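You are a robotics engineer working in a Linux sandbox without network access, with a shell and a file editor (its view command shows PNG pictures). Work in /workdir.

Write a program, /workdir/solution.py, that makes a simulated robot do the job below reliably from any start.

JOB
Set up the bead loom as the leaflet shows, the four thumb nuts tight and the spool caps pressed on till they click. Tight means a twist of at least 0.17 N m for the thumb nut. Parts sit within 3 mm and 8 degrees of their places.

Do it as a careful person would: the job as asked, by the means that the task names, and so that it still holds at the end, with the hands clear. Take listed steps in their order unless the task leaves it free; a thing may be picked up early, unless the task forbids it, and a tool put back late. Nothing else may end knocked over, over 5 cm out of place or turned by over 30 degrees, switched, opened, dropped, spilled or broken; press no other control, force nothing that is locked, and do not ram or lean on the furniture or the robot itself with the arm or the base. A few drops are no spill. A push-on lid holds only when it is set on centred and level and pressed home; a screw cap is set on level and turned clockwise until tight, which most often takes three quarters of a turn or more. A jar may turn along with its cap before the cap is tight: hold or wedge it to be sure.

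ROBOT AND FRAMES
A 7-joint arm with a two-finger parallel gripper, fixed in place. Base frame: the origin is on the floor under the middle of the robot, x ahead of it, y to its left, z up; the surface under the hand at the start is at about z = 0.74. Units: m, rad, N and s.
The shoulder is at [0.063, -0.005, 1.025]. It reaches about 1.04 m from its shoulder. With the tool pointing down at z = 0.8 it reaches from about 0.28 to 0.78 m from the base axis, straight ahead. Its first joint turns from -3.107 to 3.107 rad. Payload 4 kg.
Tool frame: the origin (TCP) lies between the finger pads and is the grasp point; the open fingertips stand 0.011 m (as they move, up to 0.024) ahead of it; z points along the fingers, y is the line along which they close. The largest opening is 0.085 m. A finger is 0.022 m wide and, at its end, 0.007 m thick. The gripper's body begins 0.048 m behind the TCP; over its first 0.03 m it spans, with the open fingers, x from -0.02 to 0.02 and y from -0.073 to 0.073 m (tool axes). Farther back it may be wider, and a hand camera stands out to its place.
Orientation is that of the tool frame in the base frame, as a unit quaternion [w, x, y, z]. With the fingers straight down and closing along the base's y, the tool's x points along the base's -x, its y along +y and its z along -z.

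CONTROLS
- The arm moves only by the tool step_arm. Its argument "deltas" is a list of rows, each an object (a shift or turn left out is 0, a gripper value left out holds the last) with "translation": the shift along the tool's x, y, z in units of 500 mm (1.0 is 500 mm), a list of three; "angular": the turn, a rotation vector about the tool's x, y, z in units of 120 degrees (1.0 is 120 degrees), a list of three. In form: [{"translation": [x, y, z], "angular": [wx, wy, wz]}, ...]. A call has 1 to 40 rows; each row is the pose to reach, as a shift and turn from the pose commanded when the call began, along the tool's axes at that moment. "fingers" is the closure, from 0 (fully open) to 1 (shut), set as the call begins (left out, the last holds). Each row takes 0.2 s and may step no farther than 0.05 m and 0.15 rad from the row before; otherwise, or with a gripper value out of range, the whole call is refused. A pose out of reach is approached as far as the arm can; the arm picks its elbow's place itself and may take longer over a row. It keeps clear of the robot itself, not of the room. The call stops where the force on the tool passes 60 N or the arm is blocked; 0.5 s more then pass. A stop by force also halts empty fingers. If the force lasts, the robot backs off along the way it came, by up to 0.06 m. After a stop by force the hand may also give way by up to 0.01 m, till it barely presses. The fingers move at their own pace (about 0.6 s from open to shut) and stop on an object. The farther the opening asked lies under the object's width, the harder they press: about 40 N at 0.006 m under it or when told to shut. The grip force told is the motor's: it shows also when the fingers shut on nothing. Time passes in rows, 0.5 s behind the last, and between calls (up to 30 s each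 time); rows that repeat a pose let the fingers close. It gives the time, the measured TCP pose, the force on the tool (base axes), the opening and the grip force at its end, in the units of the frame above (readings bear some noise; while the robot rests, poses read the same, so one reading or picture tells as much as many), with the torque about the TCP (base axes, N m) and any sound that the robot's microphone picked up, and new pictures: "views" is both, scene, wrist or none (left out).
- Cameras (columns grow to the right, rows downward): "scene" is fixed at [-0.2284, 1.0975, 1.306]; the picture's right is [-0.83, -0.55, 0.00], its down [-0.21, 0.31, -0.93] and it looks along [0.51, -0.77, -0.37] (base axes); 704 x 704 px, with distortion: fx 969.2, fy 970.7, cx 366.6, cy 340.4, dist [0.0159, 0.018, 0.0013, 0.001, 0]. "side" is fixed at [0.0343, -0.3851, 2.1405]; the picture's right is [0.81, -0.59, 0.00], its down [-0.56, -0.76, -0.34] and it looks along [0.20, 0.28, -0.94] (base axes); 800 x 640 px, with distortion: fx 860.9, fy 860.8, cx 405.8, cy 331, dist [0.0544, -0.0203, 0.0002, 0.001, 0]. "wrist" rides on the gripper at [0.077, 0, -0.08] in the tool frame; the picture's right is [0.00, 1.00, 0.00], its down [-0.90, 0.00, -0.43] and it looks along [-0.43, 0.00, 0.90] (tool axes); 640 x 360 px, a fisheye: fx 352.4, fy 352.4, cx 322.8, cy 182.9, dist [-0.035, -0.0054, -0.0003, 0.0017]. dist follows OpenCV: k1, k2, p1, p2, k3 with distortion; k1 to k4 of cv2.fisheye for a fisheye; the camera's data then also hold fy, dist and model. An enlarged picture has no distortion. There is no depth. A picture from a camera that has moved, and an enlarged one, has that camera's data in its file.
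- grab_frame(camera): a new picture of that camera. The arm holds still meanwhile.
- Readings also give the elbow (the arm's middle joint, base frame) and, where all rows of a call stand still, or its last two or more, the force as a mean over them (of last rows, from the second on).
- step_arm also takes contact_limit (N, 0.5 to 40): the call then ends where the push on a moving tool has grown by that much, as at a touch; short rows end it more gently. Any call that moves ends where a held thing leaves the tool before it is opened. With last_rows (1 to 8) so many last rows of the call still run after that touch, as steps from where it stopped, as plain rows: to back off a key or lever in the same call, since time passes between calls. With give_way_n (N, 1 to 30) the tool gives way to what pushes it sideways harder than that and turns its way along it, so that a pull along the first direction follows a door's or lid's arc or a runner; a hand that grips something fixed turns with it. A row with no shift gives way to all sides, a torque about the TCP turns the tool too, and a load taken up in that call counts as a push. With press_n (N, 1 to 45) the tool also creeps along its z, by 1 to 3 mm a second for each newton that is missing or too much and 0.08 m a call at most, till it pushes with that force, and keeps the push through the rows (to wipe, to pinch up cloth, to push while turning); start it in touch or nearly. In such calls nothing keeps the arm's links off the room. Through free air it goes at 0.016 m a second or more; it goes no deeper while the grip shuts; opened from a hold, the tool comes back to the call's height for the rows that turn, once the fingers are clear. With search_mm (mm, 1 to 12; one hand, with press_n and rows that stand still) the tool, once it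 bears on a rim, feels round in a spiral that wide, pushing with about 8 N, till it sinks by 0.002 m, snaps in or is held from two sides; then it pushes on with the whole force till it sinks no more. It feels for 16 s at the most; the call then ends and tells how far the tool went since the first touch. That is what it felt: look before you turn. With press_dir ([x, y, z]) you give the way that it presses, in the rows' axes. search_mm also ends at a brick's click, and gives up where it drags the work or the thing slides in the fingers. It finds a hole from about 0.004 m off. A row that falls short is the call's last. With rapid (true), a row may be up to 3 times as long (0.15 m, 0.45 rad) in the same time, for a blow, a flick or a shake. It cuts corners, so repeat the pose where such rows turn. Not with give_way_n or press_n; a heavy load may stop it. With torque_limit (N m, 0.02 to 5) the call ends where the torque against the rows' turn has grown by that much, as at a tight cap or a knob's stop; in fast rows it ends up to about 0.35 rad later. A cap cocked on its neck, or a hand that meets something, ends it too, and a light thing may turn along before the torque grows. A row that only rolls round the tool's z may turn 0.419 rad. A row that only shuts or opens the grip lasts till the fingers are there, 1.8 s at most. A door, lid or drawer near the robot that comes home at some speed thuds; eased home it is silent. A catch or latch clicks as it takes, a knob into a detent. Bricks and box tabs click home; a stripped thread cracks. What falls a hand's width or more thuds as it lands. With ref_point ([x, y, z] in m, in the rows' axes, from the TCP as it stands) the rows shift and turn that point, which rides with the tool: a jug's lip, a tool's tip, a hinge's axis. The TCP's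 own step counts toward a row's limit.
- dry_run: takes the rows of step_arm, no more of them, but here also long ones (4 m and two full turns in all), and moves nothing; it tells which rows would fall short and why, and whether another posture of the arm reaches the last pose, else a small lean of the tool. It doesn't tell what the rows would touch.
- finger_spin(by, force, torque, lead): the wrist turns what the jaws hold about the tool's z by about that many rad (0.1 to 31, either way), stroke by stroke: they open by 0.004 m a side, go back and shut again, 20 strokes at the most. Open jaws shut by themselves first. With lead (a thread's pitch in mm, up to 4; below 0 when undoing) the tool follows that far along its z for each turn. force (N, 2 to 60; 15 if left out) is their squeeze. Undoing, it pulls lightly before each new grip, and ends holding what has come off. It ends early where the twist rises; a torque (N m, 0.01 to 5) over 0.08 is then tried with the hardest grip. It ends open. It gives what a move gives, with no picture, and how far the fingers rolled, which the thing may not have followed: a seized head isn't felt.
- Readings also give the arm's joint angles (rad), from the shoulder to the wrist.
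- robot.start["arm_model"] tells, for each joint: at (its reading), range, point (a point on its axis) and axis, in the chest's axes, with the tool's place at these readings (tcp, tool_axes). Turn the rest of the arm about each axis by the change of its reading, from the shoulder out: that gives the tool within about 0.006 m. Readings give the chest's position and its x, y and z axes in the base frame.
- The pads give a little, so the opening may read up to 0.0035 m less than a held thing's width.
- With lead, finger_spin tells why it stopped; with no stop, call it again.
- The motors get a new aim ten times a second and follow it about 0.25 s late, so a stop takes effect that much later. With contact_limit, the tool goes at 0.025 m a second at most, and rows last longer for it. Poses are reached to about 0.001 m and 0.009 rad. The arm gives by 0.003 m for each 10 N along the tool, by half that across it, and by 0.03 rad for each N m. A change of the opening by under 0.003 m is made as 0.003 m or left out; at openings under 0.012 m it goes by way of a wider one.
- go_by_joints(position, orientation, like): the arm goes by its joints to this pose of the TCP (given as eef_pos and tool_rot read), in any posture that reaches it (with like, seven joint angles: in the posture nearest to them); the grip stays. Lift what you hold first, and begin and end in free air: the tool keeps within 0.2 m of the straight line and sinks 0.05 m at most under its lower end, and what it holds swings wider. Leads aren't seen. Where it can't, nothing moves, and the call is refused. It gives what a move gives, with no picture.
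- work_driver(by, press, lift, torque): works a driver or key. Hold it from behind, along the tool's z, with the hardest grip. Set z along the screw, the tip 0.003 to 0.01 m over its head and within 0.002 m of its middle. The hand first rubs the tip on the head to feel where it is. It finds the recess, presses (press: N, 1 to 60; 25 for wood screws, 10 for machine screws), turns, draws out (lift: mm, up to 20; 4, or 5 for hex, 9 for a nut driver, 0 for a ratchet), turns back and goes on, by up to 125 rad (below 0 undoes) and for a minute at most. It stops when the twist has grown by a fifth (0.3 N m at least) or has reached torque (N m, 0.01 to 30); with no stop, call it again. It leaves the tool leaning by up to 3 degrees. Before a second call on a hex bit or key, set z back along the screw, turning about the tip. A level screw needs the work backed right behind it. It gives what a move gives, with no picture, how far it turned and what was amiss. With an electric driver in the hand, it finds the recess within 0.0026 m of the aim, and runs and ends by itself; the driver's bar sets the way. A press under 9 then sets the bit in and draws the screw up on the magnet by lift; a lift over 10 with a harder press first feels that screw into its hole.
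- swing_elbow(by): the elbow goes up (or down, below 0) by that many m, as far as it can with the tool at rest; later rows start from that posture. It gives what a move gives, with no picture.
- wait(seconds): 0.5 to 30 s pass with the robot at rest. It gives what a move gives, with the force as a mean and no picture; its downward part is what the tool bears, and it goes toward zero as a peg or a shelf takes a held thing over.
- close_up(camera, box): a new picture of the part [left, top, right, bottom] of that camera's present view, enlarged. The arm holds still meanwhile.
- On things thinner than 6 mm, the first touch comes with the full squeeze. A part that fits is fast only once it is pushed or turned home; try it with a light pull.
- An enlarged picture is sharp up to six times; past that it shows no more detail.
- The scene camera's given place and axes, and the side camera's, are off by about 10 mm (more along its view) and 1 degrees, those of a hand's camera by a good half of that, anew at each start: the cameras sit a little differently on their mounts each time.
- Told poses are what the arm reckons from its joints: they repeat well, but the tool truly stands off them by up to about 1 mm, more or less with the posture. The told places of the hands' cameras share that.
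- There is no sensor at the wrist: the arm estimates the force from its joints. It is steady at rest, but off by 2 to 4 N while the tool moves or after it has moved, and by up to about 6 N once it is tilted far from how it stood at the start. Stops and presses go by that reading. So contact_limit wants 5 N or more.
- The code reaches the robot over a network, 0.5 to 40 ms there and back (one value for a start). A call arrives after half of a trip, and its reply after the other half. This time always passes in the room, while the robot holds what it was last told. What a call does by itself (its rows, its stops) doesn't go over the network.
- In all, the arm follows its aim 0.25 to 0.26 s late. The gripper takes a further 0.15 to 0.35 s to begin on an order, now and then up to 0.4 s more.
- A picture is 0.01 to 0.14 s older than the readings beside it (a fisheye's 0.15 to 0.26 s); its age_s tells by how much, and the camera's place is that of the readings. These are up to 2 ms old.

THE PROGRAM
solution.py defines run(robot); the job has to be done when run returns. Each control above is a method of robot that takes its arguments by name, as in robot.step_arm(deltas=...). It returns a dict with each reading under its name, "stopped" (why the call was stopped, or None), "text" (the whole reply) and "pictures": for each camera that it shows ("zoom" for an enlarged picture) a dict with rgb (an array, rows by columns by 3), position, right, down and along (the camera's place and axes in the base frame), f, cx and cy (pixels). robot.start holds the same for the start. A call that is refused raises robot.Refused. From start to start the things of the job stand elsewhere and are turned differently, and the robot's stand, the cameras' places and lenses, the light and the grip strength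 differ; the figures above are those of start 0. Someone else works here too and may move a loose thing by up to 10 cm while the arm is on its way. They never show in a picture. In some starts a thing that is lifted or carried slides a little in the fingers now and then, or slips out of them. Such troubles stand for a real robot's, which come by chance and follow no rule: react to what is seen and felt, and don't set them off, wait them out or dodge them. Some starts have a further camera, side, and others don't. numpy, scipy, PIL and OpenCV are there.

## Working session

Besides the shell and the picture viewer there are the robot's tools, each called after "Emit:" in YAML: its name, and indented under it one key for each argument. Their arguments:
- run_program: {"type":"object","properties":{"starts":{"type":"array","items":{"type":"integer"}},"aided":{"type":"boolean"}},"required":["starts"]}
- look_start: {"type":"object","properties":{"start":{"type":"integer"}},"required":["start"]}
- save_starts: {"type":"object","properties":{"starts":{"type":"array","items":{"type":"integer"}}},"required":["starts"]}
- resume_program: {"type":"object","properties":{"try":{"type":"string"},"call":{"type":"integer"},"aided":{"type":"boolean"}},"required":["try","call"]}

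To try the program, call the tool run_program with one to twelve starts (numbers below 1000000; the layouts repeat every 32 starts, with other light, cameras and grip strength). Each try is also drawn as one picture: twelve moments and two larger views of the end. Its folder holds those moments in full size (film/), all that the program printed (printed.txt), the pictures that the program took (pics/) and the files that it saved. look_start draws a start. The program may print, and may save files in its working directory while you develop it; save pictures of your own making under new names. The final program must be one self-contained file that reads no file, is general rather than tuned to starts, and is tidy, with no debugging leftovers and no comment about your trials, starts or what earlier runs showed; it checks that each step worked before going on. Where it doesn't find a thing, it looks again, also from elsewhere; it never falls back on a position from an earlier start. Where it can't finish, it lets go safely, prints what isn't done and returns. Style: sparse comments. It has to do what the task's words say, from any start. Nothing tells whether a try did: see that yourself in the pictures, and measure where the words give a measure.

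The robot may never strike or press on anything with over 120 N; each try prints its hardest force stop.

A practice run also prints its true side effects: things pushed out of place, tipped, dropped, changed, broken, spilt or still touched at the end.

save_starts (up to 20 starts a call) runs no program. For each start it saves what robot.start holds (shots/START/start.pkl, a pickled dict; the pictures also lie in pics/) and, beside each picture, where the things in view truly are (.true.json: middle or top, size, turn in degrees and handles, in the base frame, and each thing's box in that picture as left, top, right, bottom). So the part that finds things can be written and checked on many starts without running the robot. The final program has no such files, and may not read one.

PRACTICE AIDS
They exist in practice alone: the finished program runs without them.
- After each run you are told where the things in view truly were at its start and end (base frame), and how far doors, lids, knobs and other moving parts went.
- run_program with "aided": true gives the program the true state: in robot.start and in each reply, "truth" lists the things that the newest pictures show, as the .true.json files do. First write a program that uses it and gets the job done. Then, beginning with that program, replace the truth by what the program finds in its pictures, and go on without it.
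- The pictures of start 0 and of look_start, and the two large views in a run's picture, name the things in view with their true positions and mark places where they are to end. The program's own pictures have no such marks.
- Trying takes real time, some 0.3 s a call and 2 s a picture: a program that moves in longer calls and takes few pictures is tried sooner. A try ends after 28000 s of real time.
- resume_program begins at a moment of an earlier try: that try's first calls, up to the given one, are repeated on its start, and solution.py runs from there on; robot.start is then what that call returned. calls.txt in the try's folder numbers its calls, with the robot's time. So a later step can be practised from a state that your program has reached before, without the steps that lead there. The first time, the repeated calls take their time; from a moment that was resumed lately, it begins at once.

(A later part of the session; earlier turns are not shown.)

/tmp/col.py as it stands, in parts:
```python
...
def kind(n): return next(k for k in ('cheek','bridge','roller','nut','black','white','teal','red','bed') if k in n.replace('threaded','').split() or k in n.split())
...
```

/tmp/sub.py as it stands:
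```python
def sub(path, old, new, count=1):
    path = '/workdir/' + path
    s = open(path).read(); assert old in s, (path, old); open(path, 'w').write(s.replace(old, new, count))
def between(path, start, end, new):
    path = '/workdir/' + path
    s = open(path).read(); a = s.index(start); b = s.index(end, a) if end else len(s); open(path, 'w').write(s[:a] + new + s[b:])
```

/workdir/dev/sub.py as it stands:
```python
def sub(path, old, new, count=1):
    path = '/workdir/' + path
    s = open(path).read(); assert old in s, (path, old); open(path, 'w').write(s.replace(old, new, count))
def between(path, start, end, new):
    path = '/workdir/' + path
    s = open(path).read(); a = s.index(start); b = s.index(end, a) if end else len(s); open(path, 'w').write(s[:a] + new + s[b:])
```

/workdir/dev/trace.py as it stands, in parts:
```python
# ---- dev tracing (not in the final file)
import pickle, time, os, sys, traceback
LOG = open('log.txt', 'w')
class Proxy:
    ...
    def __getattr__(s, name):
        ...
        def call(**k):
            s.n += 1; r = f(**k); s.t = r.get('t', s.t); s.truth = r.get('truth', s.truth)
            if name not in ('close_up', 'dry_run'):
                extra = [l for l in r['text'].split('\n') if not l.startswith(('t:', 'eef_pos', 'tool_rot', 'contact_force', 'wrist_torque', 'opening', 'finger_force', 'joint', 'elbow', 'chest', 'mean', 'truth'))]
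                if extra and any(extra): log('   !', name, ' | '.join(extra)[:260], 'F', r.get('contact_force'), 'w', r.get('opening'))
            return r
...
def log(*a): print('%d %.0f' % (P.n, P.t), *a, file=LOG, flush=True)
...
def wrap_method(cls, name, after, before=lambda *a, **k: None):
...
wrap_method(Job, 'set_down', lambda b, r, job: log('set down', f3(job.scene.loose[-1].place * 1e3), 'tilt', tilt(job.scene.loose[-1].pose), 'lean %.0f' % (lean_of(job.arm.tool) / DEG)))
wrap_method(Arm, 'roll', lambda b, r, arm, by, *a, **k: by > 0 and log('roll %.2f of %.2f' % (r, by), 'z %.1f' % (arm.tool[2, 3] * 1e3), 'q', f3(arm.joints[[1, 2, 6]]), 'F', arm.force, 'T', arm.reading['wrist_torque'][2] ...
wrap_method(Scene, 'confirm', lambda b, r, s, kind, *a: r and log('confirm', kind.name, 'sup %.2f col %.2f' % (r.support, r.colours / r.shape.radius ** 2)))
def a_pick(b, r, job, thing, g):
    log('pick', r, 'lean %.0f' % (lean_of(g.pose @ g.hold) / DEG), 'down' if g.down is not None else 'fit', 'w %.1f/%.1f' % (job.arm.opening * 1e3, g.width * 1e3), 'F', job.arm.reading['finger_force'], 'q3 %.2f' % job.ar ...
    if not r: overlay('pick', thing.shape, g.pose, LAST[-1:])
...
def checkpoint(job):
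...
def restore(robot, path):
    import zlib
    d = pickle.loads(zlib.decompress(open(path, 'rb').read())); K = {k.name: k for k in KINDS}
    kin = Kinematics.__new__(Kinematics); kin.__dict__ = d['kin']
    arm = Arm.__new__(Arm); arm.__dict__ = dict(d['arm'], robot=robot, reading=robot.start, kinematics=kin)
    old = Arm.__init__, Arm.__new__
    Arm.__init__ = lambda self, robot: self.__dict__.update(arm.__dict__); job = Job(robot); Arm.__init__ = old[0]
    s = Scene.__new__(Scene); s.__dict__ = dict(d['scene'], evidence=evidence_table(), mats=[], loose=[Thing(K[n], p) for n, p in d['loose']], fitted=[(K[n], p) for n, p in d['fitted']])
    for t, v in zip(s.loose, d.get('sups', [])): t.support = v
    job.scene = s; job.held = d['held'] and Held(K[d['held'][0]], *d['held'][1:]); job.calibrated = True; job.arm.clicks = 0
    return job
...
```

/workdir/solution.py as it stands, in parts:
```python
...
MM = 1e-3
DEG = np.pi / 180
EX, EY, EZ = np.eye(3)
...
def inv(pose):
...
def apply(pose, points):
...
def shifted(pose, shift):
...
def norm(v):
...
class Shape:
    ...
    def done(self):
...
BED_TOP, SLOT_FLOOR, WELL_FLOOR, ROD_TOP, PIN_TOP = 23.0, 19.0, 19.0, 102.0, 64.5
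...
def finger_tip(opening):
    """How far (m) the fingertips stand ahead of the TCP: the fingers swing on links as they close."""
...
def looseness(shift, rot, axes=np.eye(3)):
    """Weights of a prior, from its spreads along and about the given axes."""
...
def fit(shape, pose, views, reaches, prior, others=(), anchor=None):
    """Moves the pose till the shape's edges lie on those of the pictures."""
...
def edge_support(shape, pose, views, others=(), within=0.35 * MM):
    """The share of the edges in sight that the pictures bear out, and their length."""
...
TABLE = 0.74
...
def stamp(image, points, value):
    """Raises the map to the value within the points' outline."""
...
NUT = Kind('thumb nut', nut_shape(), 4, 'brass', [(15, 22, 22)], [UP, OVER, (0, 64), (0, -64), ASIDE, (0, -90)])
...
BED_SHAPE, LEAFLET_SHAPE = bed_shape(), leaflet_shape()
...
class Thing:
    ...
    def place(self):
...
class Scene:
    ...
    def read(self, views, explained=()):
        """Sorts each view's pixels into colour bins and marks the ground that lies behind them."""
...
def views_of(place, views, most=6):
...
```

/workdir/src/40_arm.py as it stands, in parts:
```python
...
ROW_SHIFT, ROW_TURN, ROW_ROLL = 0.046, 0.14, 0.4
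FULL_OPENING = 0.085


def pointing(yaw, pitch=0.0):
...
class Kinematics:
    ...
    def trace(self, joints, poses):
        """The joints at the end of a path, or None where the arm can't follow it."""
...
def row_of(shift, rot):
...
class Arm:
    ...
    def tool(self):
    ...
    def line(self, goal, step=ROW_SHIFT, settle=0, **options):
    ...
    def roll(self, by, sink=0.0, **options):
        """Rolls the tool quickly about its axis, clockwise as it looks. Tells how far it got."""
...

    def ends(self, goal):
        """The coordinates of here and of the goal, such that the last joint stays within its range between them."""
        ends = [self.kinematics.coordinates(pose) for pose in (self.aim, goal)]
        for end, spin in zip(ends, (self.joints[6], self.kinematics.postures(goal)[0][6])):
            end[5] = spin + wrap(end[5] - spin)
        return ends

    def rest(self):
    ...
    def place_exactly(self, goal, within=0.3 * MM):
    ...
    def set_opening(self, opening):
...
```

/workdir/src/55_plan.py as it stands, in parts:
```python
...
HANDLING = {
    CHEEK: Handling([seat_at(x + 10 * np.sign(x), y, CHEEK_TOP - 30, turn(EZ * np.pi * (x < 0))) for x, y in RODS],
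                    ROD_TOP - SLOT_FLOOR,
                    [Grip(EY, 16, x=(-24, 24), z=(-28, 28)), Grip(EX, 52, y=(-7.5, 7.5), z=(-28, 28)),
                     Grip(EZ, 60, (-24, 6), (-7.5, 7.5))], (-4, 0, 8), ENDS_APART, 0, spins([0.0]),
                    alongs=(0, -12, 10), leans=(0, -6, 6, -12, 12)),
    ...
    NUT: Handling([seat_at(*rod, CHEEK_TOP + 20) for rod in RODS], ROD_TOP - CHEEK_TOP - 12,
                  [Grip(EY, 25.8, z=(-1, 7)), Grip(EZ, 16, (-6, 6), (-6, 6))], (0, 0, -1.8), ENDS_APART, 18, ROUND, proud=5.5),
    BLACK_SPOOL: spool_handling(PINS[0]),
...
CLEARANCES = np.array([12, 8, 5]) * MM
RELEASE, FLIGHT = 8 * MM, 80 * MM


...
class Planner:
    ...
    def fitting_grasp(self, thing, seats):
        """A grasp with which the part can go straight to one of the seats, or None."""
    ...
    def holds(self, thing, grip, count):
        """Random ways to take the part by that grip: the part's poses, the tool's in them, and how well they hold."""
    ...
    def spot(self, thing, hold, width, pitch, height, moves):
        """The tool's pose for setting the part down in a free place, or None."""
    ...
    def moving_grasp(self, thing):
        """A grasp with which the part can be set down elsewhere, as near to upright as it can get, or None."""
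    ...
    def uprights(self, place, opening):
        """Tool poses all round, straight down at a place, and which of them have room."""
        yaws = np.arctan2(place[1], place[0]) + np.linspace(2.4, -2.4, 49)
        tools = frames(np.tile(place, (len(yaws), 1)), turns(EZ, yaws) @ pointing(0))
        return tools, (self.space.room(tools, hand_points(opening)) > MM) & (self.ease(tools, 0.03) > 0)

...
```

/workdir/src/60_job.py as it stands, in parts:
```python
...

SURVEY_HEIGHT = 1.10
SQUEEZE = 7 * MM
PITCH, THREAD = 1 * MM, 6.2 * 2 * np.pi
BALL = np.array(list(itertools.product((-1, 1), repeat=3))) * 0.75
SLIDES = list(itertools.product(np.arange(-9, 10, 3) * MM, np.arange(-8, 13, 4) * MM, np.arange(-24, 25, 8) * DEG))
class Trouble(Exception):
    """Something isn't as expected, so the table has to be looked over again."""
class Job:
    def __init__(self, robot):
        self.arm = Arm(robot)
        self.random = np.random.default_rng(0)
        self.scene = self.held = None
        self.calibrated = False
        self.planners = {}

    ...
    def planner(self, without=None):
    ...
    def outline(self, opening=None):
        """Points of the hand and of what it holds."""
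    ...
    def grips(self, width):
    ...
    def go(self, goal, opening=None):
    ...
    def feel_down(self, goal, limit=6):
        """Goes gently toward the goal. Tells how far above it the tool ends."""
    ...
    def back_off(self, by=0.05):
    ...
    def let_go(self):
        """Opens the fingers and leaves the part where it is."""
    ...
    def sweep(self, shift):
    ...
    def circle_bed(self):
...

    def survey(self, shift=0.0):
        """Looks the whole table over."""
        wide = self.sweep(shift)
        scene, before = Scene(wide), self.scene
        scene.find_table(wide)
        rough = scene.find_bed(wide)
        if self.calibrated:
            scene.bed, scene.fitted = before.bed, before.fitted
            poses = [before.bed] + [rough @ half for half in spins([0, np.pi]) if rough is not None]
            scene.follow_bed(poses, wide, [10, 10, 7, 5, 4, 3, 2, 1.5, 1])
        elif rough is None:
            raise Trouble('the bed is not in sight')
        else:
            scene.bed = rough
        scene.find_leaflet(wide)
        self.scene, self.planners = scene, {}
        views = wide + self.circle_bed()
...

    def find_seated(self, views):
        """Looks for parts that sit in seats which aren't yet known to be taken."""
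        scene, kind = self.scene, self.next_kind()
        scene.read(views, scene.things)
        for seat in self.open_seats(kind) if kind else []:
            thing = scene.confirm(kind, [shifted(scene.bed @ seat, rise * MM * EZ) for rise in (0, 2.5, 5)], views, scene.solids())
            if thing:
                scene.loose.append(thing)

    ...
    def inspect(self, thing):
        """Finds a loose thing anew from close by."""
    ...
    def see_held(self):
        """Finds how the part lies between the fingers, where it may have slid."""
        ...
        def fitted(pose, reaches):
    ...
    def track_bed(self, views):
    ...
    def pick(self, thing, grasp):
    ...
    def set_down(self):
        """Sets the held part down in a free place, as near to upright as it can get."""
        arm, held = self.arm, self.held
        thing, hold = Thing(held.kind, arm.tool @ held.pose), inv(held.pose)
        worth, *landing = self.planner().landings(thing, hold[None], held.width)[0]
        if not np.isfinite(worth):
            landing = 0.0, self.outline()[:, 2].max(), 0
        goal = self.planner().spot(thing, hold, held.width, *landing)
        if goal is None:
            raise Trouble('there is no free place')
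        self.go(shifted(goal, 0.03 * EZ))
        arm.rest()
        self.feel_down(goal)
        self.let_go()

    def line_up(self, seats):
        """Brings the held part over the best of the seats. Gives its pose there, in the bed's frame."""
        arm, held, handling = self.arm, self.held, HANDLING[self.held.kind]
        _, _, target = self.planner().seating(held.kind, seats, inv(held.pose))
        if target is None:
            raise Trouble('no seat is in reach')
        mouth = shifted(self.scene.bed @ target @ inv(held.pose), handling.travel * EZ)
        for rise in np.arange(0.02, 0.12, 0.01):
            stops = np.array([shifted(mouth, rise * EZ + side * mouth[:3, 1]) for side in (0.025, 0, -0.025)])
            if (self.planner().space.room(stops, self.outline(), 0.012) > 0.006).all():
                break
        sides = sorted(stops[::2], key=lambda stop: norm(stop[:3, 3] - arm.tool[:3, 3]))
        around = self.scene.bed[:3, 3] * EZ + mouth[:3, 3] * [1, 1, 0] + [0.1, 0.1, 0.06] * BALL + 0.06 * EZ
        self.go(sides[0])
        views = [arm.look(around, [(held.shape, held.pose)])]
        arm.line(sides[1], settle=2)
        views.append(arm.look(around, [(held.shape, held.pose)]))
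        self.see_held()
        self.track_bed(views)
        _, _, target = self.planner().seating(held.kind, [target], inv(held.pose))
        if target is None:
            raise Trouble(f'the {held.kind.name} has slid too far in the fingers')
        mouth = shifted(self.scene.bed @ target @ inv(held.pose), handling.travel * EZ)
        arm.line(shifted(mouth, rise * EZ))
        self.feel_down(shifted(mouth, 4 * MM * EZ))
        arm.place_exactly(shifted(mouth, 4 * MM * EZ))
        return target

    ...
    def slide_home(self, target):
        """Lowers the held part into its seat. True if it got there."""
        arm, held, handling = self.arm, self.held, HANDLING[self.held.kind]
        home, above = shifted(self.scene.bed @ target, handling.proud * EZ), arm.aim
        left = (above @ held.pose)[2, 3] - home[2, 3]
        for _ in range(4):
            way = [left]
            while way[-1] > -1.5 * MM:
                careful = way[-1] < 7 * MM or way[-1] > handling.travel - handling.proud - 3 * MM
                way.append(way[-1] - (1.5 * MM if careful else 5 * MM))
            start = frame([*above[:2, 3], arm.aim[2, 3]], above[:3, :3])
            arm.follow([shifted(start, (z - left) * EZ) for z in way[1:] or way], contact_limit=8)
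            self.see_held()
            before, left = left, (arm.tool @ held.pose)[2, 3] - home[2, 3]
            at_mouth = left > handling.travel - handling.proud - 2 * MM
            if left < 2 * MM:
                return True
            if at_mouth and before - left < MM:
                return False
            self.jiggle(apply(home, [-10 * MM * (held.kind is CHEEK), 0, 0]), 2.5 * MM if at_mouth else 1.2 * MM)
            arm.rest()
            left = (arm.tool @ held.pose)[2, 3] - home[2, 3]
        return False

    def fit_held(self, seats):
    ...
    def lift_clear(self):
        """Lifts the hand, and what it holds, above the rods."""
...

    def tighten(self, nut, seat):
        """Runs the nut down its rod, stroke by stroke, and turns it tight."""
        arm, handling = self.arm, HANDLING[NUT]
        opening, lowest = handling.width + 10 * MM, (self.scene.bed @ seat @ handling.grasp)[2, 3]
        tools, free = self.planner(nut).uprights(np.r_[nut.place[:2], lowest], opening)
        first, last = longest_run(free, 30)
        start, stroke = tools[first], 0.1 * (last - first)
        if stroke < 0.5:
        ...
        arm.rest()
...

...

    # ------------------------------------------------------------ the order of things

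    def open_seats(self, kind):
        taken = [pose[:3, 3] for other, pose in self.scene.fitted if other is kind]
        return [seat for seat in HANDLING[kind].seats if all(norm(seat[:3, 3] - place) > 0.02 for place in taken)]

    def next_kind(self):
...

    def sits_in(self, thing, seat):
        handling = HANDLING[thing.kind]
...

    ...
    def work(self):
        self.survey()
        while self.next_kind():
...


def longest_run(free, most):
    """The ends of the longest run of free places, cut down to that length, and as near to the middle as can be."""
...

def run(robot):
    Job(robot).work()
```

```bash
cd /workdir && cat > /tmp/e.py <<'EOF'
exec(open('/workdir/dev/sub.py').read())
between('src/60_job.py', "    def tighten(self, nut, seat):", "    # ------------------------------------------------------------ the order of things", '''    def turning_room(self, thing, place, opening, most):
        """The upright tool pose at a place from which the hand can roll farthest, up to that angle, and how far."""
        tools, free = self.planner(thing).uprights(place, opening)
        if not free.any():
            raise Trouble(f'there is no room for the hand at the {thing.kind.name}')
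        first, last = longest_run(free, round(most / YAW_STEP))
        return tools[first], YAW_STEP * (last - first)

    def run_down(self, nut, seat):
        """Runs the nut down its rod, stroke by stroke."""
        arm, handling = self.arm, HANDLING[NUT]
        opening, lowest = handling.width + 10 * MM, (self.scene.bed @ seat @ handling.grasp)[2, 3]
        start, stroke = self.turning_room(nut, np.r_[nut.place[:2], lowest], opening, 3.0)
        if stroke < 0.5:
            raise Trouble('there is no room to turn the nut')
        height = nut.place[2] - (self.scene.bed @ seat)[2, 3]
        height = handling.proud if height > handling.proud - MM else max(height, 0.2 * MM)
        left, stalls = height / PITCH * 2 * np.pi + 0.3, 0
        self.go(shifted(start, 0.03 * EZ), opening)
        arm.rest()
        if self.feel_down(shifted(start, height * EZ)) > 2.5 * MM:
            raise Trouble('the fingers do not get round the nut')
        while left > 0.1 and stalls < 3:
            arm.rest()
            arm.line(shifted(start, min(left * PITCH / (2 * np.pi), height) * EZ), settle=1)
            arm.set_opening(0.0)
            if not self.grips(handling.width):
                raise Trouble('the nut is not between the fingers')
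            asked = min(stroke, left)
            turned = arm.roll(asked, PITCH * asked / (2 * np.pi), torque_limit=0.3)
            arm.set_opening(opening)
            left, stalls = left - turned, stalls + 1 if turned < asked - 0.2 else 0
            if stalls and left < 1.5:
                break
            arm.roll(-turned)
        self.back_off(0.03)

    def touch_top(self, thing, start, sink):
        """Brings the shut fingertips just over a thing whose top may lie that much lower."""
        self.go(shifted(start, (sink + 0.012) * EZ), 0.0)
        self.arm.place_exactly(shifted(start, (sink + 3 * MM) * EZ))

    def tighten(self, nut, seat):
        """Screws the nut on. The pads may slip before it is tight, so the last twist is given with the shut
        fingertips pressed on its top. True if that twist was hard enough."""
        arm = self.arm
        self.run_down(nut, seat)
        top = np.r_[nut.place[:2], (self.scene.bed @ seat)[2, 3] + nut.shape.high[2] + finger_tip(0.0)]
        start, _ = self.turning_room(nut, top, 0.0, TWIST_STEPS * TWIST_STEP)
        self.go(shifted(start, 0.02 * EZ), 0.0)
        idle = np.mean(arm.twist(TWIST_STEPS))
        arm.place_exactly(shifted(start, 0.01 * EZ))
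        self.feel_down(shifted(start, 2 * MM * EZ))
        arm.call('step_arm', deltas=[{}] * 10, press_n=45)
        self.torque = np.mean(arm.twist(TWIST_STEPS, press_n=45)[TWIST_STEPS // 3:]) - idle
        self.back_off()
        self.inspect(nut)
        return self.torque > TIGHT and self.height_over(nut, seat) < 1.2 * MM

    def press(self, cap, seat):
        """Presses the cap down with the shut fingertips till it clicks. True if it is home."""
        arm = self.arm
        top = cap.place + (cap.shape.high[2] + finger_tip(0.0)) * EZ
        start, _ = self.turning_room(cap, top - self.height_over(cap, seat) * EZ, 0.0, 0.0)
        start[2, 3] = top[2]
        self.go(shifted(start, 0.05 * EZ), 0.0)
        self.feel_down(shifted(start, 8 * MM * EZ))
        arm.place_exactly(shifted(start, 4 * MM * EZ))
        clicks = arm.clicks
        for force in (15, 25, 35, 45):
            arm.call('step_arm', deltas=[{}] * 10, press_n=force)
            if arm.clicks > clicks:
                break
        self.back_off(0.07)
        self.inspect(cap)
        return arm.clicks > clicks or self.height_over(cap, seat) < 0.6 * MM

''')
between('src/60_job.py', "    def touch_top(self", "    def tighten(self", "")
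sub('src/60_job.py', "PITCH, THREAD = 1 * MM, 6.2 * 2 * np.pi\n", "PITCH = HANDLING[NUT].proud / 6\nTIGHT = 0.22\n")
sub('src/40_arm.py', "FULL_OPENING = 0.085\n", "FULL_OPENING = 0.085\nTWIST_STEP, TWIST_STEPS = 0.04, 24\n")
sub('src/40_arm.py', "    def ends(self, goal):", '''    def twist(self, **options):
        """Rolls on in small steps and gives the torque against each of them."""
        rows = [row_of(0 * EZ, TWIST_STEP * EZ)]
        return [self.call('step_arm', deltas=rows, **options)['wrist_torque'][2] for _ in range(TWIST_STEPS)]

    def ends(self, goal):''')
sub('src/60_job.py', "arm.twist(TWIST_STEPS))", "arm.twist())")
sub('src/60_job.py', "arm.twist(TWIST_STEPS, press_n=45)", "arm.twist(press_n=45)")
sub('src/55_plan.py', "np.linspace(2.4, -2.4, 49)", "YAW_STEP * np.arange(24, -25, -1)")
sub('src/55_plan.py', "RELEASE, FLIGHT = 8 * MM, 80 * MM\n", "RELEASE, FLIGHT, YAW_STEP = 8 * MM, 80 * MM, 0.1\n")
sub('src/55_plan.py', "proud=5.5)", "proud=5.7)")

between('src/60_job.py', "    def sits_in(self", "def longest_run", '''    def height_over(self, thing, seat):
        return thing.place[2] - (self.scene.bed @ seat)[2, 3]

    def sits_in(self, thing, seat):
        handling = HANDLING[thing.kind]
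        off = inv(self.scene.bed) @ thing.pose
        shift = off[:3, 3] - seat[:3, 3]
        shift[2] -= np.clip(shift[2], 0, handling.proud)
        alike = np.einsum('kij,ij->k', (seat @ handling.alike)[:, :3, :3], off[:3, :3]).max()
        return norm(shift) < 2.3 * MM and alike > 1 + 2 * np.cos(6 * DEG)

    def best_grasp(self, things, seats):
        for plan in (lambda thing: self.planner(thing).fitting_grasp(thing, seats), lambda thing: self.planner(thing).moving_grasp(thing)):
            options = [(thing, grasp) for thing in things for grasp in [plan(thing)] if grasp]
            if options:
                return max(options, key=lambda option: option[1].worth)
        return None, None

    def advance(self, kind):
        """Brings one part of that kind a step nearer to being fitted."""
        scene, seats = self.scene, self.open_seats(kind)
        things = [thing for thing in scene.loose if thing.kind is kind]
        for thing, seat in itertools.product(things, seats):
            if self.sits_in(thing, seat):
                if not HANDLING[kind].proud or (self.tighten if kind is NUT else self.press)(thing, seat):
                    scene.loose.remove(thing)
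                    scene.fitted.append((kind, seat))
                return
        if not things:
            raise Trouble(f'no {kind.name} is in sight')
        thing = self.best_grasp(things, seats)[0] or things[0]
        self.inspect(thing)
        grasp = self.best_grasp([thing], seats)[1]
        if grasp is None:
            raise Trouble(f'the {kind.name} cannot be grasped')
        if self.pick(thing, grasp):
            if grasp.down is None:
                self.fit_held(seats)
            else:
                self.see_held()
                self.set_down()

    def get_clear(self):
        """Brings the hand up into free air and puts down what it holds."""
        arm = self.arm
        arm.rest()
        if not self.held:
            arm.set_opening(min(arm.opening + RELEASE, FULL_OPENING))
        if self.scene:
            self.lift_clear()
        if self.held:
            self.set_down()

    def work(self):
        """Goes through the steps. After any trouble it looks the table over, from a new line, and goes on."""
        tries, most, lost, looked_over = 0, 0, True, False
        while tries < PATIENCE and not looked_over:
            tries += 1
            try:
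                if lost:
                    self.get_clear()
                    self.survey(SURVEY_SHIFTS[self.surveys % len(SURVEY_SHIFTS)])
                    lost = False
                elif self.next_kind():
                    self.advance(self.next_kind())
                    lost = tries % 8 == 0
                else:
                    self.check_fitted(self.circle_bed())
                    looked_over, lost = not self.next_kind(), True
            except (Trouble, self.arm.robot.Refused, np.linalg.LinAlgError) as trouble:
                print(f'Looking again: {trouble}.')
                lost = True
            if self.scene and len(self.scene.fitted) > most:
                tries, most = 0, len(self.scene.fitted)

    def finish(self):
        """Leaves the hand empty and clear, and tells what isn't done."""
        arm = self.arm
        try:
            self.get_clear()
        except (Trouble, arm.robot.Refused):
            if self.held:
                self.feel_down(shifted(arm.aim, (TABLE - arm.aim[2, 3]) * EZ))
                self.let_go()
        arm.line(shifted(arm.aim, max(1.0 - arm.aim[2, 3], 0.01) * EZ), settle=2)
        left = [f'{len(self.open_seats(kind))} x {kind.name}' for kind in HANDLING if self.open_seats(kind)]
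        print('Not done: ' + ', '.join(left) + '.' if left else 'The loom is set up.')


''')
sub('src/60_job.py', "    Job(robot).work()\n", "    job = Job(robot)\n    job.work()\n    job.finish()\n")
sub('src/60_job.py', "SURVEY_HEIGHT = 1.10\n", "SURVEY_HEIGHT, SURVEY_SHIFTS = 1.10, (0.0, 0.04, -0.04, 0.08)\nPATIENCE = 30\n")
sub('src/60_job.py', "        self.calibrated = False\n", "        self.calibrated, self.surveys = False, 0\n")
sub('src/60_job.py', '''    def survey(self, shift=0.0):
        """Looks the whole table over."""
        wide = self.sweep(shift)
''', '''    def survey(self):
        """Looks the whole table over, each time from another line."""
        self.surveys += 1
        wide = self.sweep(SURVEY_SHIFTS[(self.surveys - 1) % len(SURVEY_SHIFTS)])
''')
sub('src/60_job.py', "self.survey(SURVEY_SHIFTS[self.surveys % len(SURVEY_SHIFTS)])", "self.survey()")
sub('src/60_job.py', "After any trouble it looks the table over, from a new line, and goes on.", "After any trouble it looks the table over and goes on.")
sub('src/60_job.py', '''        if self.calibrated:
            self.track_bed(views)
''', '''        if self.calibrated:
            self.check_fitted(views)
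''')
sub('src/60_job.py', "    def find_seated(self, views):", '''    def check_fitted(self, views):
        """Forgets the fitted parts that are plainly no longer in their seats."""
        scene = self.scene
        self.track_bed(views)
        solids = [(kind.shape, scene.bed @ seat) for kind, seat in scene.fitted]
        kept = []
        for k, (shape, pose) in enumerate(solids):
            near, others = views_of(pose[:3, 3], views), solids[:k] + solids[k + 1:] + [(BED_SHAPE, scene.bed)]
            pose = fit(shape, pose, near, [1.5, 1, 0.7, 0.5], looseness(MM, 0.02), others)
            support, length = edge_support(shape, pose, near, others)
            self.note('fitted', scene.fitted[k][0].name, round(support, 2), round(length / shape.radius, 1))
            if support > 0.33 or length < 4 * shape.radius:
                kept.append(scene.fitted[k])
        scene.fitted = kept

    def note(self, *a): pass

    def find_seated(self, views):''')
sub('src/60_job.py', "for other, pose in self.scene.fitted if other is kind]", "for other, pose in (self.scene.fitted if self.scene else []) if other is kind]")
sub('src/60_job.py', "        for rise in np.arange(0.02, 0.12, 0.01):\n", "        least = (ROD_TOP + 12) * MM - apply(target, held.shape.rims)[:, 2].min() - handling.travel\n        for rise in max(least, 0.02) + np.arange(0, 0.1, 0.01):\n")
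between('src/60_job.py', "        goal = self.planner().spot(thing, hold, held.width, *landing)", "    def line_up", '''        for _ in range(4):
            goal = self.planner().spot(thing, hold, held.width, *landing)
            if goal is None:
                break
            self.go(shifted(goal, 0.04 * EZ))
            arm.rest()
            if self.feel_down(goal) < 6 * MM or not np.isfinite(worth):
                return self.let_go()
            stamp(self.scene.clutter, apply(goal, self.outline()[:, :3] * [1, 1, 0]), 0.04)
            self.planners = {}
            self.back_off()
        raise Trouble('there is no free place')

''')
sub('dev/trace.py', "def a_pick(", '''Job.note = lambda job, *a: log(*a)
wrap_method(Job, 'tighten', lambda b, r, job, nut, seat: log('TIGHTEN', r, 'torque %.3f' % job.torque, 'h %.1f' % (job.height_over(nut, seat) * 1e3)))
wrap_method(Job, 'run_down', lambda b, r, job, nut, seat: (log('ran down', len(ROLLS), '%.2f' % sum(ROLLS), 'grip', GRIP[0]), ROLLS.clear(), checkpoint(job)))
wrap_method(Job, 'press', lambda b, r, job, cap, seat: log('PRESS', r, 'clicks', job.arm.clicks, 'h %.1f' % (job.height_over(cap, seat) * 1e3)))
wrap_method(Arm, 'twist', lambda b, r, arm, **k: log('twist', k, 'z %.1f' % (arm.tool[2, 3] * 1e3), arm.force, np.round(np.reshape(r, (3, -1)).mean(1), 2)))
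def a_pick(''')
between('dev/trace.py', "wrap_method(Arm, 'roll'", "wrap_method(Scene, 'confirm'", '''ROLLS = []; GRIP = [0]
wrap_method(Arm, 'roll', lambda b, r, arm, by, *a, **k: by > 0 and (ROLLS.append(r), GRIP.__setitem__(0, arm.reading['finger_force'])))
''')
sub('dev/trace.py', "                if extra and any(extra): log", "                if 'press_n' in k and len(k['deltas']) > 1: log('   press', k['press_n'], r['eef_pos'][2], r['contact_force'])\n                if extra and any(extra) and name != 'swing_elbow': log")
sub('dev/trace.py', "' | '.join(extra)[:260]", "re.sub('; the commanded pose[^|]*', '', ' | '.join(extra))[:200]")
sub('dev/trace.py', "import pickle,", "import re, pickle,")
EOF
python3 /tmp/e.py && ./build.sh dev/trace.py && python3 -m pyflakes solution.py 2>&1 | head
```

```text
2234 solution.py
python3.13: No module named pyflakes
```

Emit:
run_program:
  starts: [0,1,2,3,4,5]

```text
start 0: the program ran to its end; ended at 4269 s after 3122 calls; force stops 0; side effects: none; picture: runs/033_start0/film.png
truly, at the start (base frame, m): loom bed middle [0.518, -0.02, 0.791], turned 75.0 degrees; loom cheek middle [0.643, 0.345, 0.748], turned -93.0 degrees; loom cheek middle [0.565, 0.335, 0.779], turned 90.0 degrees; loom cheek middle [0.548, 0.438, 0.749], turned 163.0 degrees; loom cheek middle [0.57, 0.214, 0.779], turned -51.0 degrees; warp roller middle [0.447, 0.29, 0.76], turned -180.0 degrees; spring bridge middle [0.565, -0.335, 0.757], turned -180.0 degrees; black thread spool middle [0.37, -0.403, 0.765], turned -62.0 degrees; teal seed bead tin middle [0.323, 0.194, 0.76], turned 142.0 degrees; warp roller middle [0.393, 0.29, 0.76], turned -180.0 degrees; spring bridge middle [0.511, -0.335, 0.757], turned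 -180.0 degrees; white thread spool middle [0.314, -0.476, 0.753], turned 178.0 degrees; red seed bead tin middle [0.321, 0.383, 0.76], turned -150.0 degrees; thumb nut middle [0.44, -0.274, 0.757], turned -18.0 degrees; thumb nut middle [0.492, -0.247, 0.757], turned -89.0 degrees; thumb nut middle [0.454, -0.362, 0.757], turned 90.0 degrees
truly, at the end (base frame, m): loom bed middle [0.52, -0.114, 0.796], turned 82.0 degrees; loom cheek middle [0.553, -0.244, 0.797], turned -98.0 degrees; loom cheek middle [0.489, 0.018, 0.79], turned 82.0 degrees; loom cheek middle [0.454, -0.23, 0.797], turned -98.0 degrees; loom cheek middle [0.588, 0.003, 0.79], turned 82.0 degrees; warp roller middle [0.541, 0.023, 0.807], turned 82.0 degrees; spring bridge middle [0.537, 0.001, 0.828], turned -98.0 degrees; black thread spool middle [0.474, -0.144, 0.786], turned -59.0 degrees; teal seed bead tin middle [0.552, -0.155, 0.776], turned 50.0 degrees; warp roller middle [0.503, -0.248, 0.816], turned 82.0 degrees; spring bridge middle [0.505, -0.226, 0.835], turned -98.0 degrees; white thread spool middle [0.484, -0.072, 0.784], turned 31.0 degrees; red seed bead tin middle [0.401, 0.528, 0.751], turned 153.0 degrees; thumb nut middle [0.586, -0.005, 0.84], turned 8.0 degrees; thumb nut middle [0.554, -0.233, 0.847], turned -85.0 degrees; thumb nut middle [0.487, 0.009, 0.84], turned 131.0 degrees
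Looking again: the thumb nut is not where it was.
Looking again: the bed is not where it was.
Looking again: the thumb nut slipped out of the fingers.
Looking again: no bridge is in sight.
Looking again: the thumb nut is not where it was.
Looking again: the spool cap has slid too far in the fingers.
Not done: 1 x red tin.

start 1: the program ran to its end; ended at 3295 s after 2451 calls; force stops 0; side effects: none; picture: runs/033_start1/film.png
truly, at the start (base frame, m): loom bed middle [0.565, -0.002, 0.791], turned -96.0 degrees; loom cheek middle [0.432, 0.404, 0.779], turned 21.0 degrees; loom cheek middle [0.779, 0.314, 0.77], turned 50.0 degrees; loom cheek middle [0.411, 0.219, 0.779], turned -25.0 degrees; loom cheek middle [0.691, 0.212, 0.77], turned -90.0 degrees; warp roller middle [0.491, 0.312, 0.76], turned 179.0 degrees; spring bridge middle [0.597, -0.367, 0.757], turned 84.0 degrees; black thread spool middle [0.45, -0.36, 0.765], turned 84.0 degrees; teal seed bead tin middle [0.559, 0.359, 0.76], turned -60.0 degrees; warp roller middle [0.437, 0.314, 0.76], turned 179.0 degrees; spring bridge middle [0.52, -0.319, 0.757], turned -89.0 degrees; white thread spool middle [0.563, -0.453, 0.756], turned 177.0 degrees; red seed bead tin middle [0.359, 0.394, 0.76], turned -89.0 degrees; thumb nut middle [0.504, -0.252, 0.757], turned 90.0 degrees; thumb nut middle [0.502, -0.21, 0.748], turned -29.0 degrees; thumb nut middle [0.454, -0.274, 0.757], turned 77.0 degrees
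truly, at the end (base frame, m): loom bed middle [0.57, 0.001, 0.791], turned -96.0 degrees; loom cheek middle [0.534, 0.131, 0.789], turned 84.0 degrees; loom cheek middle [0.607, -0.128, 0.789], turned -96.0 degrees; loom cheek middle [0.633, 0.12, 0.789], turned 84.0 degrees; loom cheek middle [0.507, -0.117, 0.789], turned -96.0 degrees; warp roller middle [0.585, 0.138, 0.807], turned 84.0 degrees; spring bridge middle [0.583, 0.115, 0.827], turned 83.0 degrees; black thread spool middle [0.616, 0.033, 0.78], turned 171.0 degrees; teal seed bead tin middle [0.559, 0.359, 0.76], turned -60.0 degrees; warp roller middle [0.556, -0.134, 0.807], turned 84.0 degrees; spring bridge middle [0.558, -0.113, 0.827], turned -96.0 degrees; white thread spool middle [0.608, -0.039, 0.78], turned -108.0 degrees; red seed bead tin middle [0.359, 0.394, 0.76], turned -89.0 degrees; thumb nut middle [0.607, -0.119, 0.839], turned 111.0 degrees; thumb nut middle [0.632, 0.11, 0.839], turned -5.0 degrees; thumb nut middle [0.533, 0.121, 0.839], turned 135.0 degrees
Looking again: the thumb nut is not where it was.
Looking again: the thumb nut is not where it was.
Looking again: the thumb nut is not where it was.
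Looking again: the thumb nut does not go in.
Looking again: the thumb nut slipped out of the fingers.
Looking again: the thumb nut is not where it was.
Not done: 2 x spool cap, 1 x teal tin, 1 x red tin.

start 2: the program ran to its end; ended at 3537 s after 2533 calls; force stops 0; side effects: none; picture: runs/033_start2/film.png
truly, at the start (base frame, m): loom bed middle [0.509, -0.057, 0.791], turned 138.0 degrees; loom cheek middle [0.571, 0.271, 0.779], turned -72.0 degrees; loom cheek middle [0.615, 0.285, 0.779], turned 90.0 degrees; loom cheek middle [0.337, 0.248, 0.77], turned -91.0 degrees; loom cheek middle [0.737, 0.232, 0.77], turned 118.0 degrees; warp roller middle [0.533, 0.198, 0.76], turned -69.0 degrees; spring bridge middle [0.615, -0.385, 0.757], turned -180.0 degrees; black thread spool middle [0.454, -0.483, 0.765], turned 39.0 degrees; teal seed bead tin middle [0.372, 0.355, 0.756], turned -27.0 degrees; warp roller middle [0.443, 0.24, 0.76], turned -180.0 degrees; spring bridge middle [0.561, -0.385, 0.757], turned -180.0 degrees; white thread spool middle [0.639, -0.515, 0.753], turned -178.0 degrees; red seed bead tin middle [0.384, 0.285, 0.76], turned 90.0 degrees; thumb nut middle [0.505, -0.421, 0.757], turned -30.0 degrees; thumb nut middle [0.504, -0.357, 0.757], turned 90.0 degrees; thumb nut middle [0.452, -0.387, 0.757], turned 21.0 degrees
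truly, at the end (base frame, m): loom bed middle [0.512, -0.054, 0.791], turned 138.0 degrees; loom cheek middle [0.452, 0.066, 0.789], turned 138.0 degrees; loom cheek middle [0.572, -0.175, 0.789], turned -42.0 degrees; loom cheek middle [0.386, -0.009, 0.789], turned 138.0 degrees; loom cheek middle [0.639, -0.101, 0.789], turned -42.0 degrees; warp roller middle [0.614, -0.146, 0.807], turned -42.0 degrees; spring bridge middle [0.598, -0.131, 0.827], turned 138.0 degrees; black thread spool middle [0.511, -0.11, 0.78], turned 82.0 degrees; teal seed bead tin middle [0.563, -0.051, 0.77], turned -122.0 degrees; warp roller middle [0.41, 0.037, 0.807], turned 138.0 degrees; spring bridge middle [0.427, 0.023, 0.827], turned -42.0 degrees; white thread spool middle [0.457, -0.062, 0.78], turned -13.0 degrees; red seed bead tin middle [0.51, -0.003, 0.77], turned 48.0 degrees; thumb nut middle [0.46, 0.06, 0.839], turned 10.0 degrees; thumb nut middle [0.565, -0.168, 0.839], turned 105.0 degrees; thumb nut middle [0.393, -0.015, 0.839], turned 43.0 degrees
Looking again: the thumb nut is not where it was.
The loom is set up.

start 3: the program ran to its end; ended at 2896 s after 2053 calls; force stops 0; side effects: none; picture: runs/033_start3/film.png
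truly, at the start (base frame, m): loom bed middle [0.481, 0.058, 0.791], turned -142.0 degrees; loom cheek middle [0.64, 0.539, 0.749], turned -1.0 degrees; loom cheek middle [0.745, 0.447, 0.77], turned 135.0 degrees; loom cheek middle [0.401, 0.34, 0.779], turned 112.0 degrees; loom cheek middle [0.673, 0.251, 0.77], turned -16.0 degrees; warp roller middle [0.538, 0.317, 0.76], turned -35.0 degrees; spring bridge middle [0.619, -0.235, 0.757], turned -177.0 degrees; black thread spool middle [0.366, -0.316, 0.765], turned -170.0 degrees; teal seed bead tin middle [0.557, 0.5, 0.757], turned 5.0 degrees; warp roller middle [0.443, 0.39, 0.76], turned -180.0 degrees; spring bridge middle [0.565, -0.238, 0.757], turned -177.0 degrees; white thread spool middle [0.552, -0.342, 0.765], turned -23.0 degrees; red seed bead tin middle [0.568, 0.435, 0.76], turned 141.0 degrees; thumb nut middle [0.504, -0.159, 0.757], turned 93.0 degrees; thumb nut middle [0.526, -0.214, 0.757], turned -67.0 degrees; thumb nut middle [0.51, -0.268, 0.757], turned 93.0 degrees
truly, at the end (base frame, m): loom bed middle [0.484, 0.059, 0.791], turned -142.0 degrees; loom cheek middle [0.417, -0.057, 0.789], turned -142.0 degrees; loom cheek middle [0.355, 0.021, 0.789], turned -142.0 degrees; loom cheek middle [0.55, 0.176, 0.789], turned 38.0 degrees; loom cheek middle [0.612, 0.098, 0.789], turned 38.0 degrees; warp roller middle [0.591, 0.144, 0.807], turned -142.0 degrees; spring bridge middle [0.574, 0.13, 0.827], turned -142.0 degrees; black thread spool middle [0.539, 0.049, 0.78], turned -112.0 degrees; teal seed bead tin middle [0.557, 0.5, 0.757], turned 5.0 degrees; warp roller middle [0.377, -0.026, 0.807], turned 38.0 degrees; spring bridge middle [0.395, -0.012, 0.827],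 turned -142.0 degrees; white thread spool middle [0.482, 0.004, 0.78], turned 15.0 degrees; red seed bead tin middle [0.568, 0.435, 0.76], turned 141.0 degrees; thumb nut middle [0.543, 0.17, 0.839], turned 114.0 degrees; thumb nut middle [0.363, 0.027, 0.839], turned -28.0 degrees; thumb nut middle [0.425, -0.051, 0.839], turned 110.0 degrees
Looking again: the thumb nut slipped out of the fingers.
Not done: 2 x spool cap, 1 x teal tin, 1 x red tin.

start 4: the program ran to its end; ended at 2624 s after 2381 calls; force stops 0; side effects: none; picture: runs/033_start4/film.png
truly, at the start (base frame, m): loom bed middle [0.64, 0.08, 0.791], turned -90.0 degrees; loom cheek middle [0.568, 0.482, 0.779], turned 175.0 degrees; loom cheek middle [0.758, 0.246, 0.77], turned 37.0 degrees; loom cheek middle [0.653, 0.487, 0.779], turned 7.0 degrees; loom cheek middle [0.842, 0.353, 0.77], turned -160.0 degrees; warp roller middle [0.525, 0.258, 0.751], turned 87.0 degrees; spring bridge middle [0.715, -0.235, 0.757], turned 180.0 degrees; black thread spool middle [0.422, -0.3, 0.753], turned -92.0 degrees; teal seed bead tin middle [0.484, 0.345, 0.76], turned 90.0 degrees; warp roller middle [0.543, 0.39, 0.76], turned 180.0 degrees; spring bridge middle [0.606, -0.252, 0.757], turned 99.0 degrees; white thread spool middle [0.463, -0.197, 0.765], turned -54.0 degrees; red seed bead tin middle [0.47, 0.449, 0.76], turned 68.0 degrees; thumb nut middle [0.587, -0.113, 0.751], turned -66.0 degrees; thumb nut middle [0.555, -0.191, 0.757], turned -72.0 degrees; thumb nut middle [0.666, -0.115, 0.751], turned 38.0 degrees
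truly, at the end (base frame, m): loom bed middle [0.642, 0.086, 0.791], turned -91.0 degrees; loom cheek middle [0.69, -0.04, 0.789], turned -91.0 degrees; loom cheek middle [0.593, 0.212, 0.789], turned 89.0 degrees; loom cheek middle [0.693, 0.21, 0.789], turned 89.0 degrees; loom cheek middle [0.59, -0.038, 0.789], turned -91.0 degrees; warp roller middle [0.642, 0.222, 0.807], turned 89.0 degrees; spring bridge middle [0.643, 0.201, 0.827], turned -92.0 degrees; black thread spool middle [0.422, -0.3, 0.753], turned -92.0 degrees; teal seed bead tin middle [0.484, 0.345, 0.76], turned 90.0 degrees; warp roller middle [0.639, -0.051, 0.807], turned 89.0 degrees; spring bridge middle [0.641, -0.029, 0.827], turned 89.0 degrees; white thread spool middle [0.463, -0.197, 0.765], turned -54.0 degrees; red seed bead tin middle [0.47, 0.449, 0.76], turned 68.0 degrees; thumb nut middle [0.587, -0.113, 0.751], turned -66.0 degrees; thumb nut middle [0.555, -0.191, 0.757], turned -72.0 degrees; thumb nut middle [0.666, -0.115, 0.751], turned 38.0 degrees
Looking again: the thumb nut is not where it was.
Not done: 4 x thumb nut, 1 x black spool, 1 x white spool, 2 x spool cap, 1 x teal tin, 1 x red tin.

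start 5: the program ran to its end; ended at 3027 s after 2199 calls; force stops 0; side effects: polishing cloth on the floor; polishing cloth was pushed out of place; picture: runs/033_start5/film.png
truly, at the start (base frame, m): loom bed middle [0.584, 0.144, 0.791], turned 87.0 degrees; loom cheek middle [0.693, 0.524, 0.779], turned -113.0 degrees; loom cheek middle [0.751, 0.272, 0.77], turned -41.0 degrees; loom cheek middle [0.613, 0.534, 0.779], turned 7.0 degrees; loom cheek middle [0.709, 0.418, 0.779], turned 139.0 degrees; warp roller middle [0.618, 0.44, 0.76], turned -179.0 degrees; spring bridge middle [0.749, -0.234, 0.757], turned -81.0 degrees; black thread spool middle [0.706, -0.283, 0.765], turned -117.0 degrees; teal seed bead tin middle [0.49, 0.372, 0.76], turned -48.0 degrees; warp roller middle [0.564, 0.439, 0.76], turned -179.0 degrees; spring bridge middle [0.661, -0.185, 0.757], turned -180.0 degrees; white thread spool middle [0.537, -0.089, 0.765], turned 153.0 degrees; red seed bead tin middle [0.458, 0.442, 0.756], turned -62.0 degrees; thumb nut middle [0.602, -0.048, 0.748], turned -58.0 degrees; thumb nut middle [0.654, -0.065, 0.751], turned -19.0 degrees; thumb nut middle [0.604, -0.212, 0.757], turned 90.0 degrees
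truly, at the end (base frame, m): loom bed middle [0.612, 0.424, 0.791], turned 110.0 degrees; loom cheek middle [0.608, 0.29, 0.789], turned -70.0 degrees; loom cheek middle [0.522, 0.524, 0.789], turned 111.0 degrees; loom cheek middle [0.702, 0.324, 0.789], turned -70.0 degrees; loom cheek middle [0.615, 0.559, 0.789], turned 110.0 degrees; warp roller middle [0.564, 0.552, 0.807], turned 110.0 degrees; spring bridge middle [0.573, 0.532, 0.827], turned -69.0 degrees; black thread spool middle [0.706, -0.283, 0.765], turned -117.0 degrees; teal seed bead tin middle [0.48, 0.594, 0.76], turned -28.0 degrees; warp roller middle [0.658, 0.295, 0.807], turned 110.0 degrees; spring bridge middle [0.651, 0.317, 0.827], turned -70.0 degrees; white thread spool middle [0.537, -0.089, 0.765], turned 153.0 degrees; red seed bead tin middle [0.447, 0.475, 0.751], turned 17.0 degrees; thumb nut middle [0.157, -0.118, 0.054], turned -115.0 degrees; thumb nut middle [0.605, 0.299, 0.839], turned 135.0 degrees; thumb nut middle [0.699, 0.334, 0.839], turned 149.0 degrees
Looking again: a move fell short.
Looking again: the bridge slipped out of the fingers.
Looking again: the thumb nut slipped out of the fingers.
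Looking again: the thumb nut slipped out of the fingers.
Looking again: the thumb nut slipped out of the fingers.
Looking again: the thumb nut slipped out of the fingers.
Looking again: the thumb nut slipped out of the fingers.
Looking again: the thumb nut slipped out of the fingers.
Looking again: no thumb nut is in sight.
Looking again: no thumb nut is in sight.
Looking again: no thumb nut is in sight.
Not done: 1 x thumb nut, 1 x black spool, 1 x white spool, 2 x spool cap, 1 x teal tin, 1 x red tin.
```

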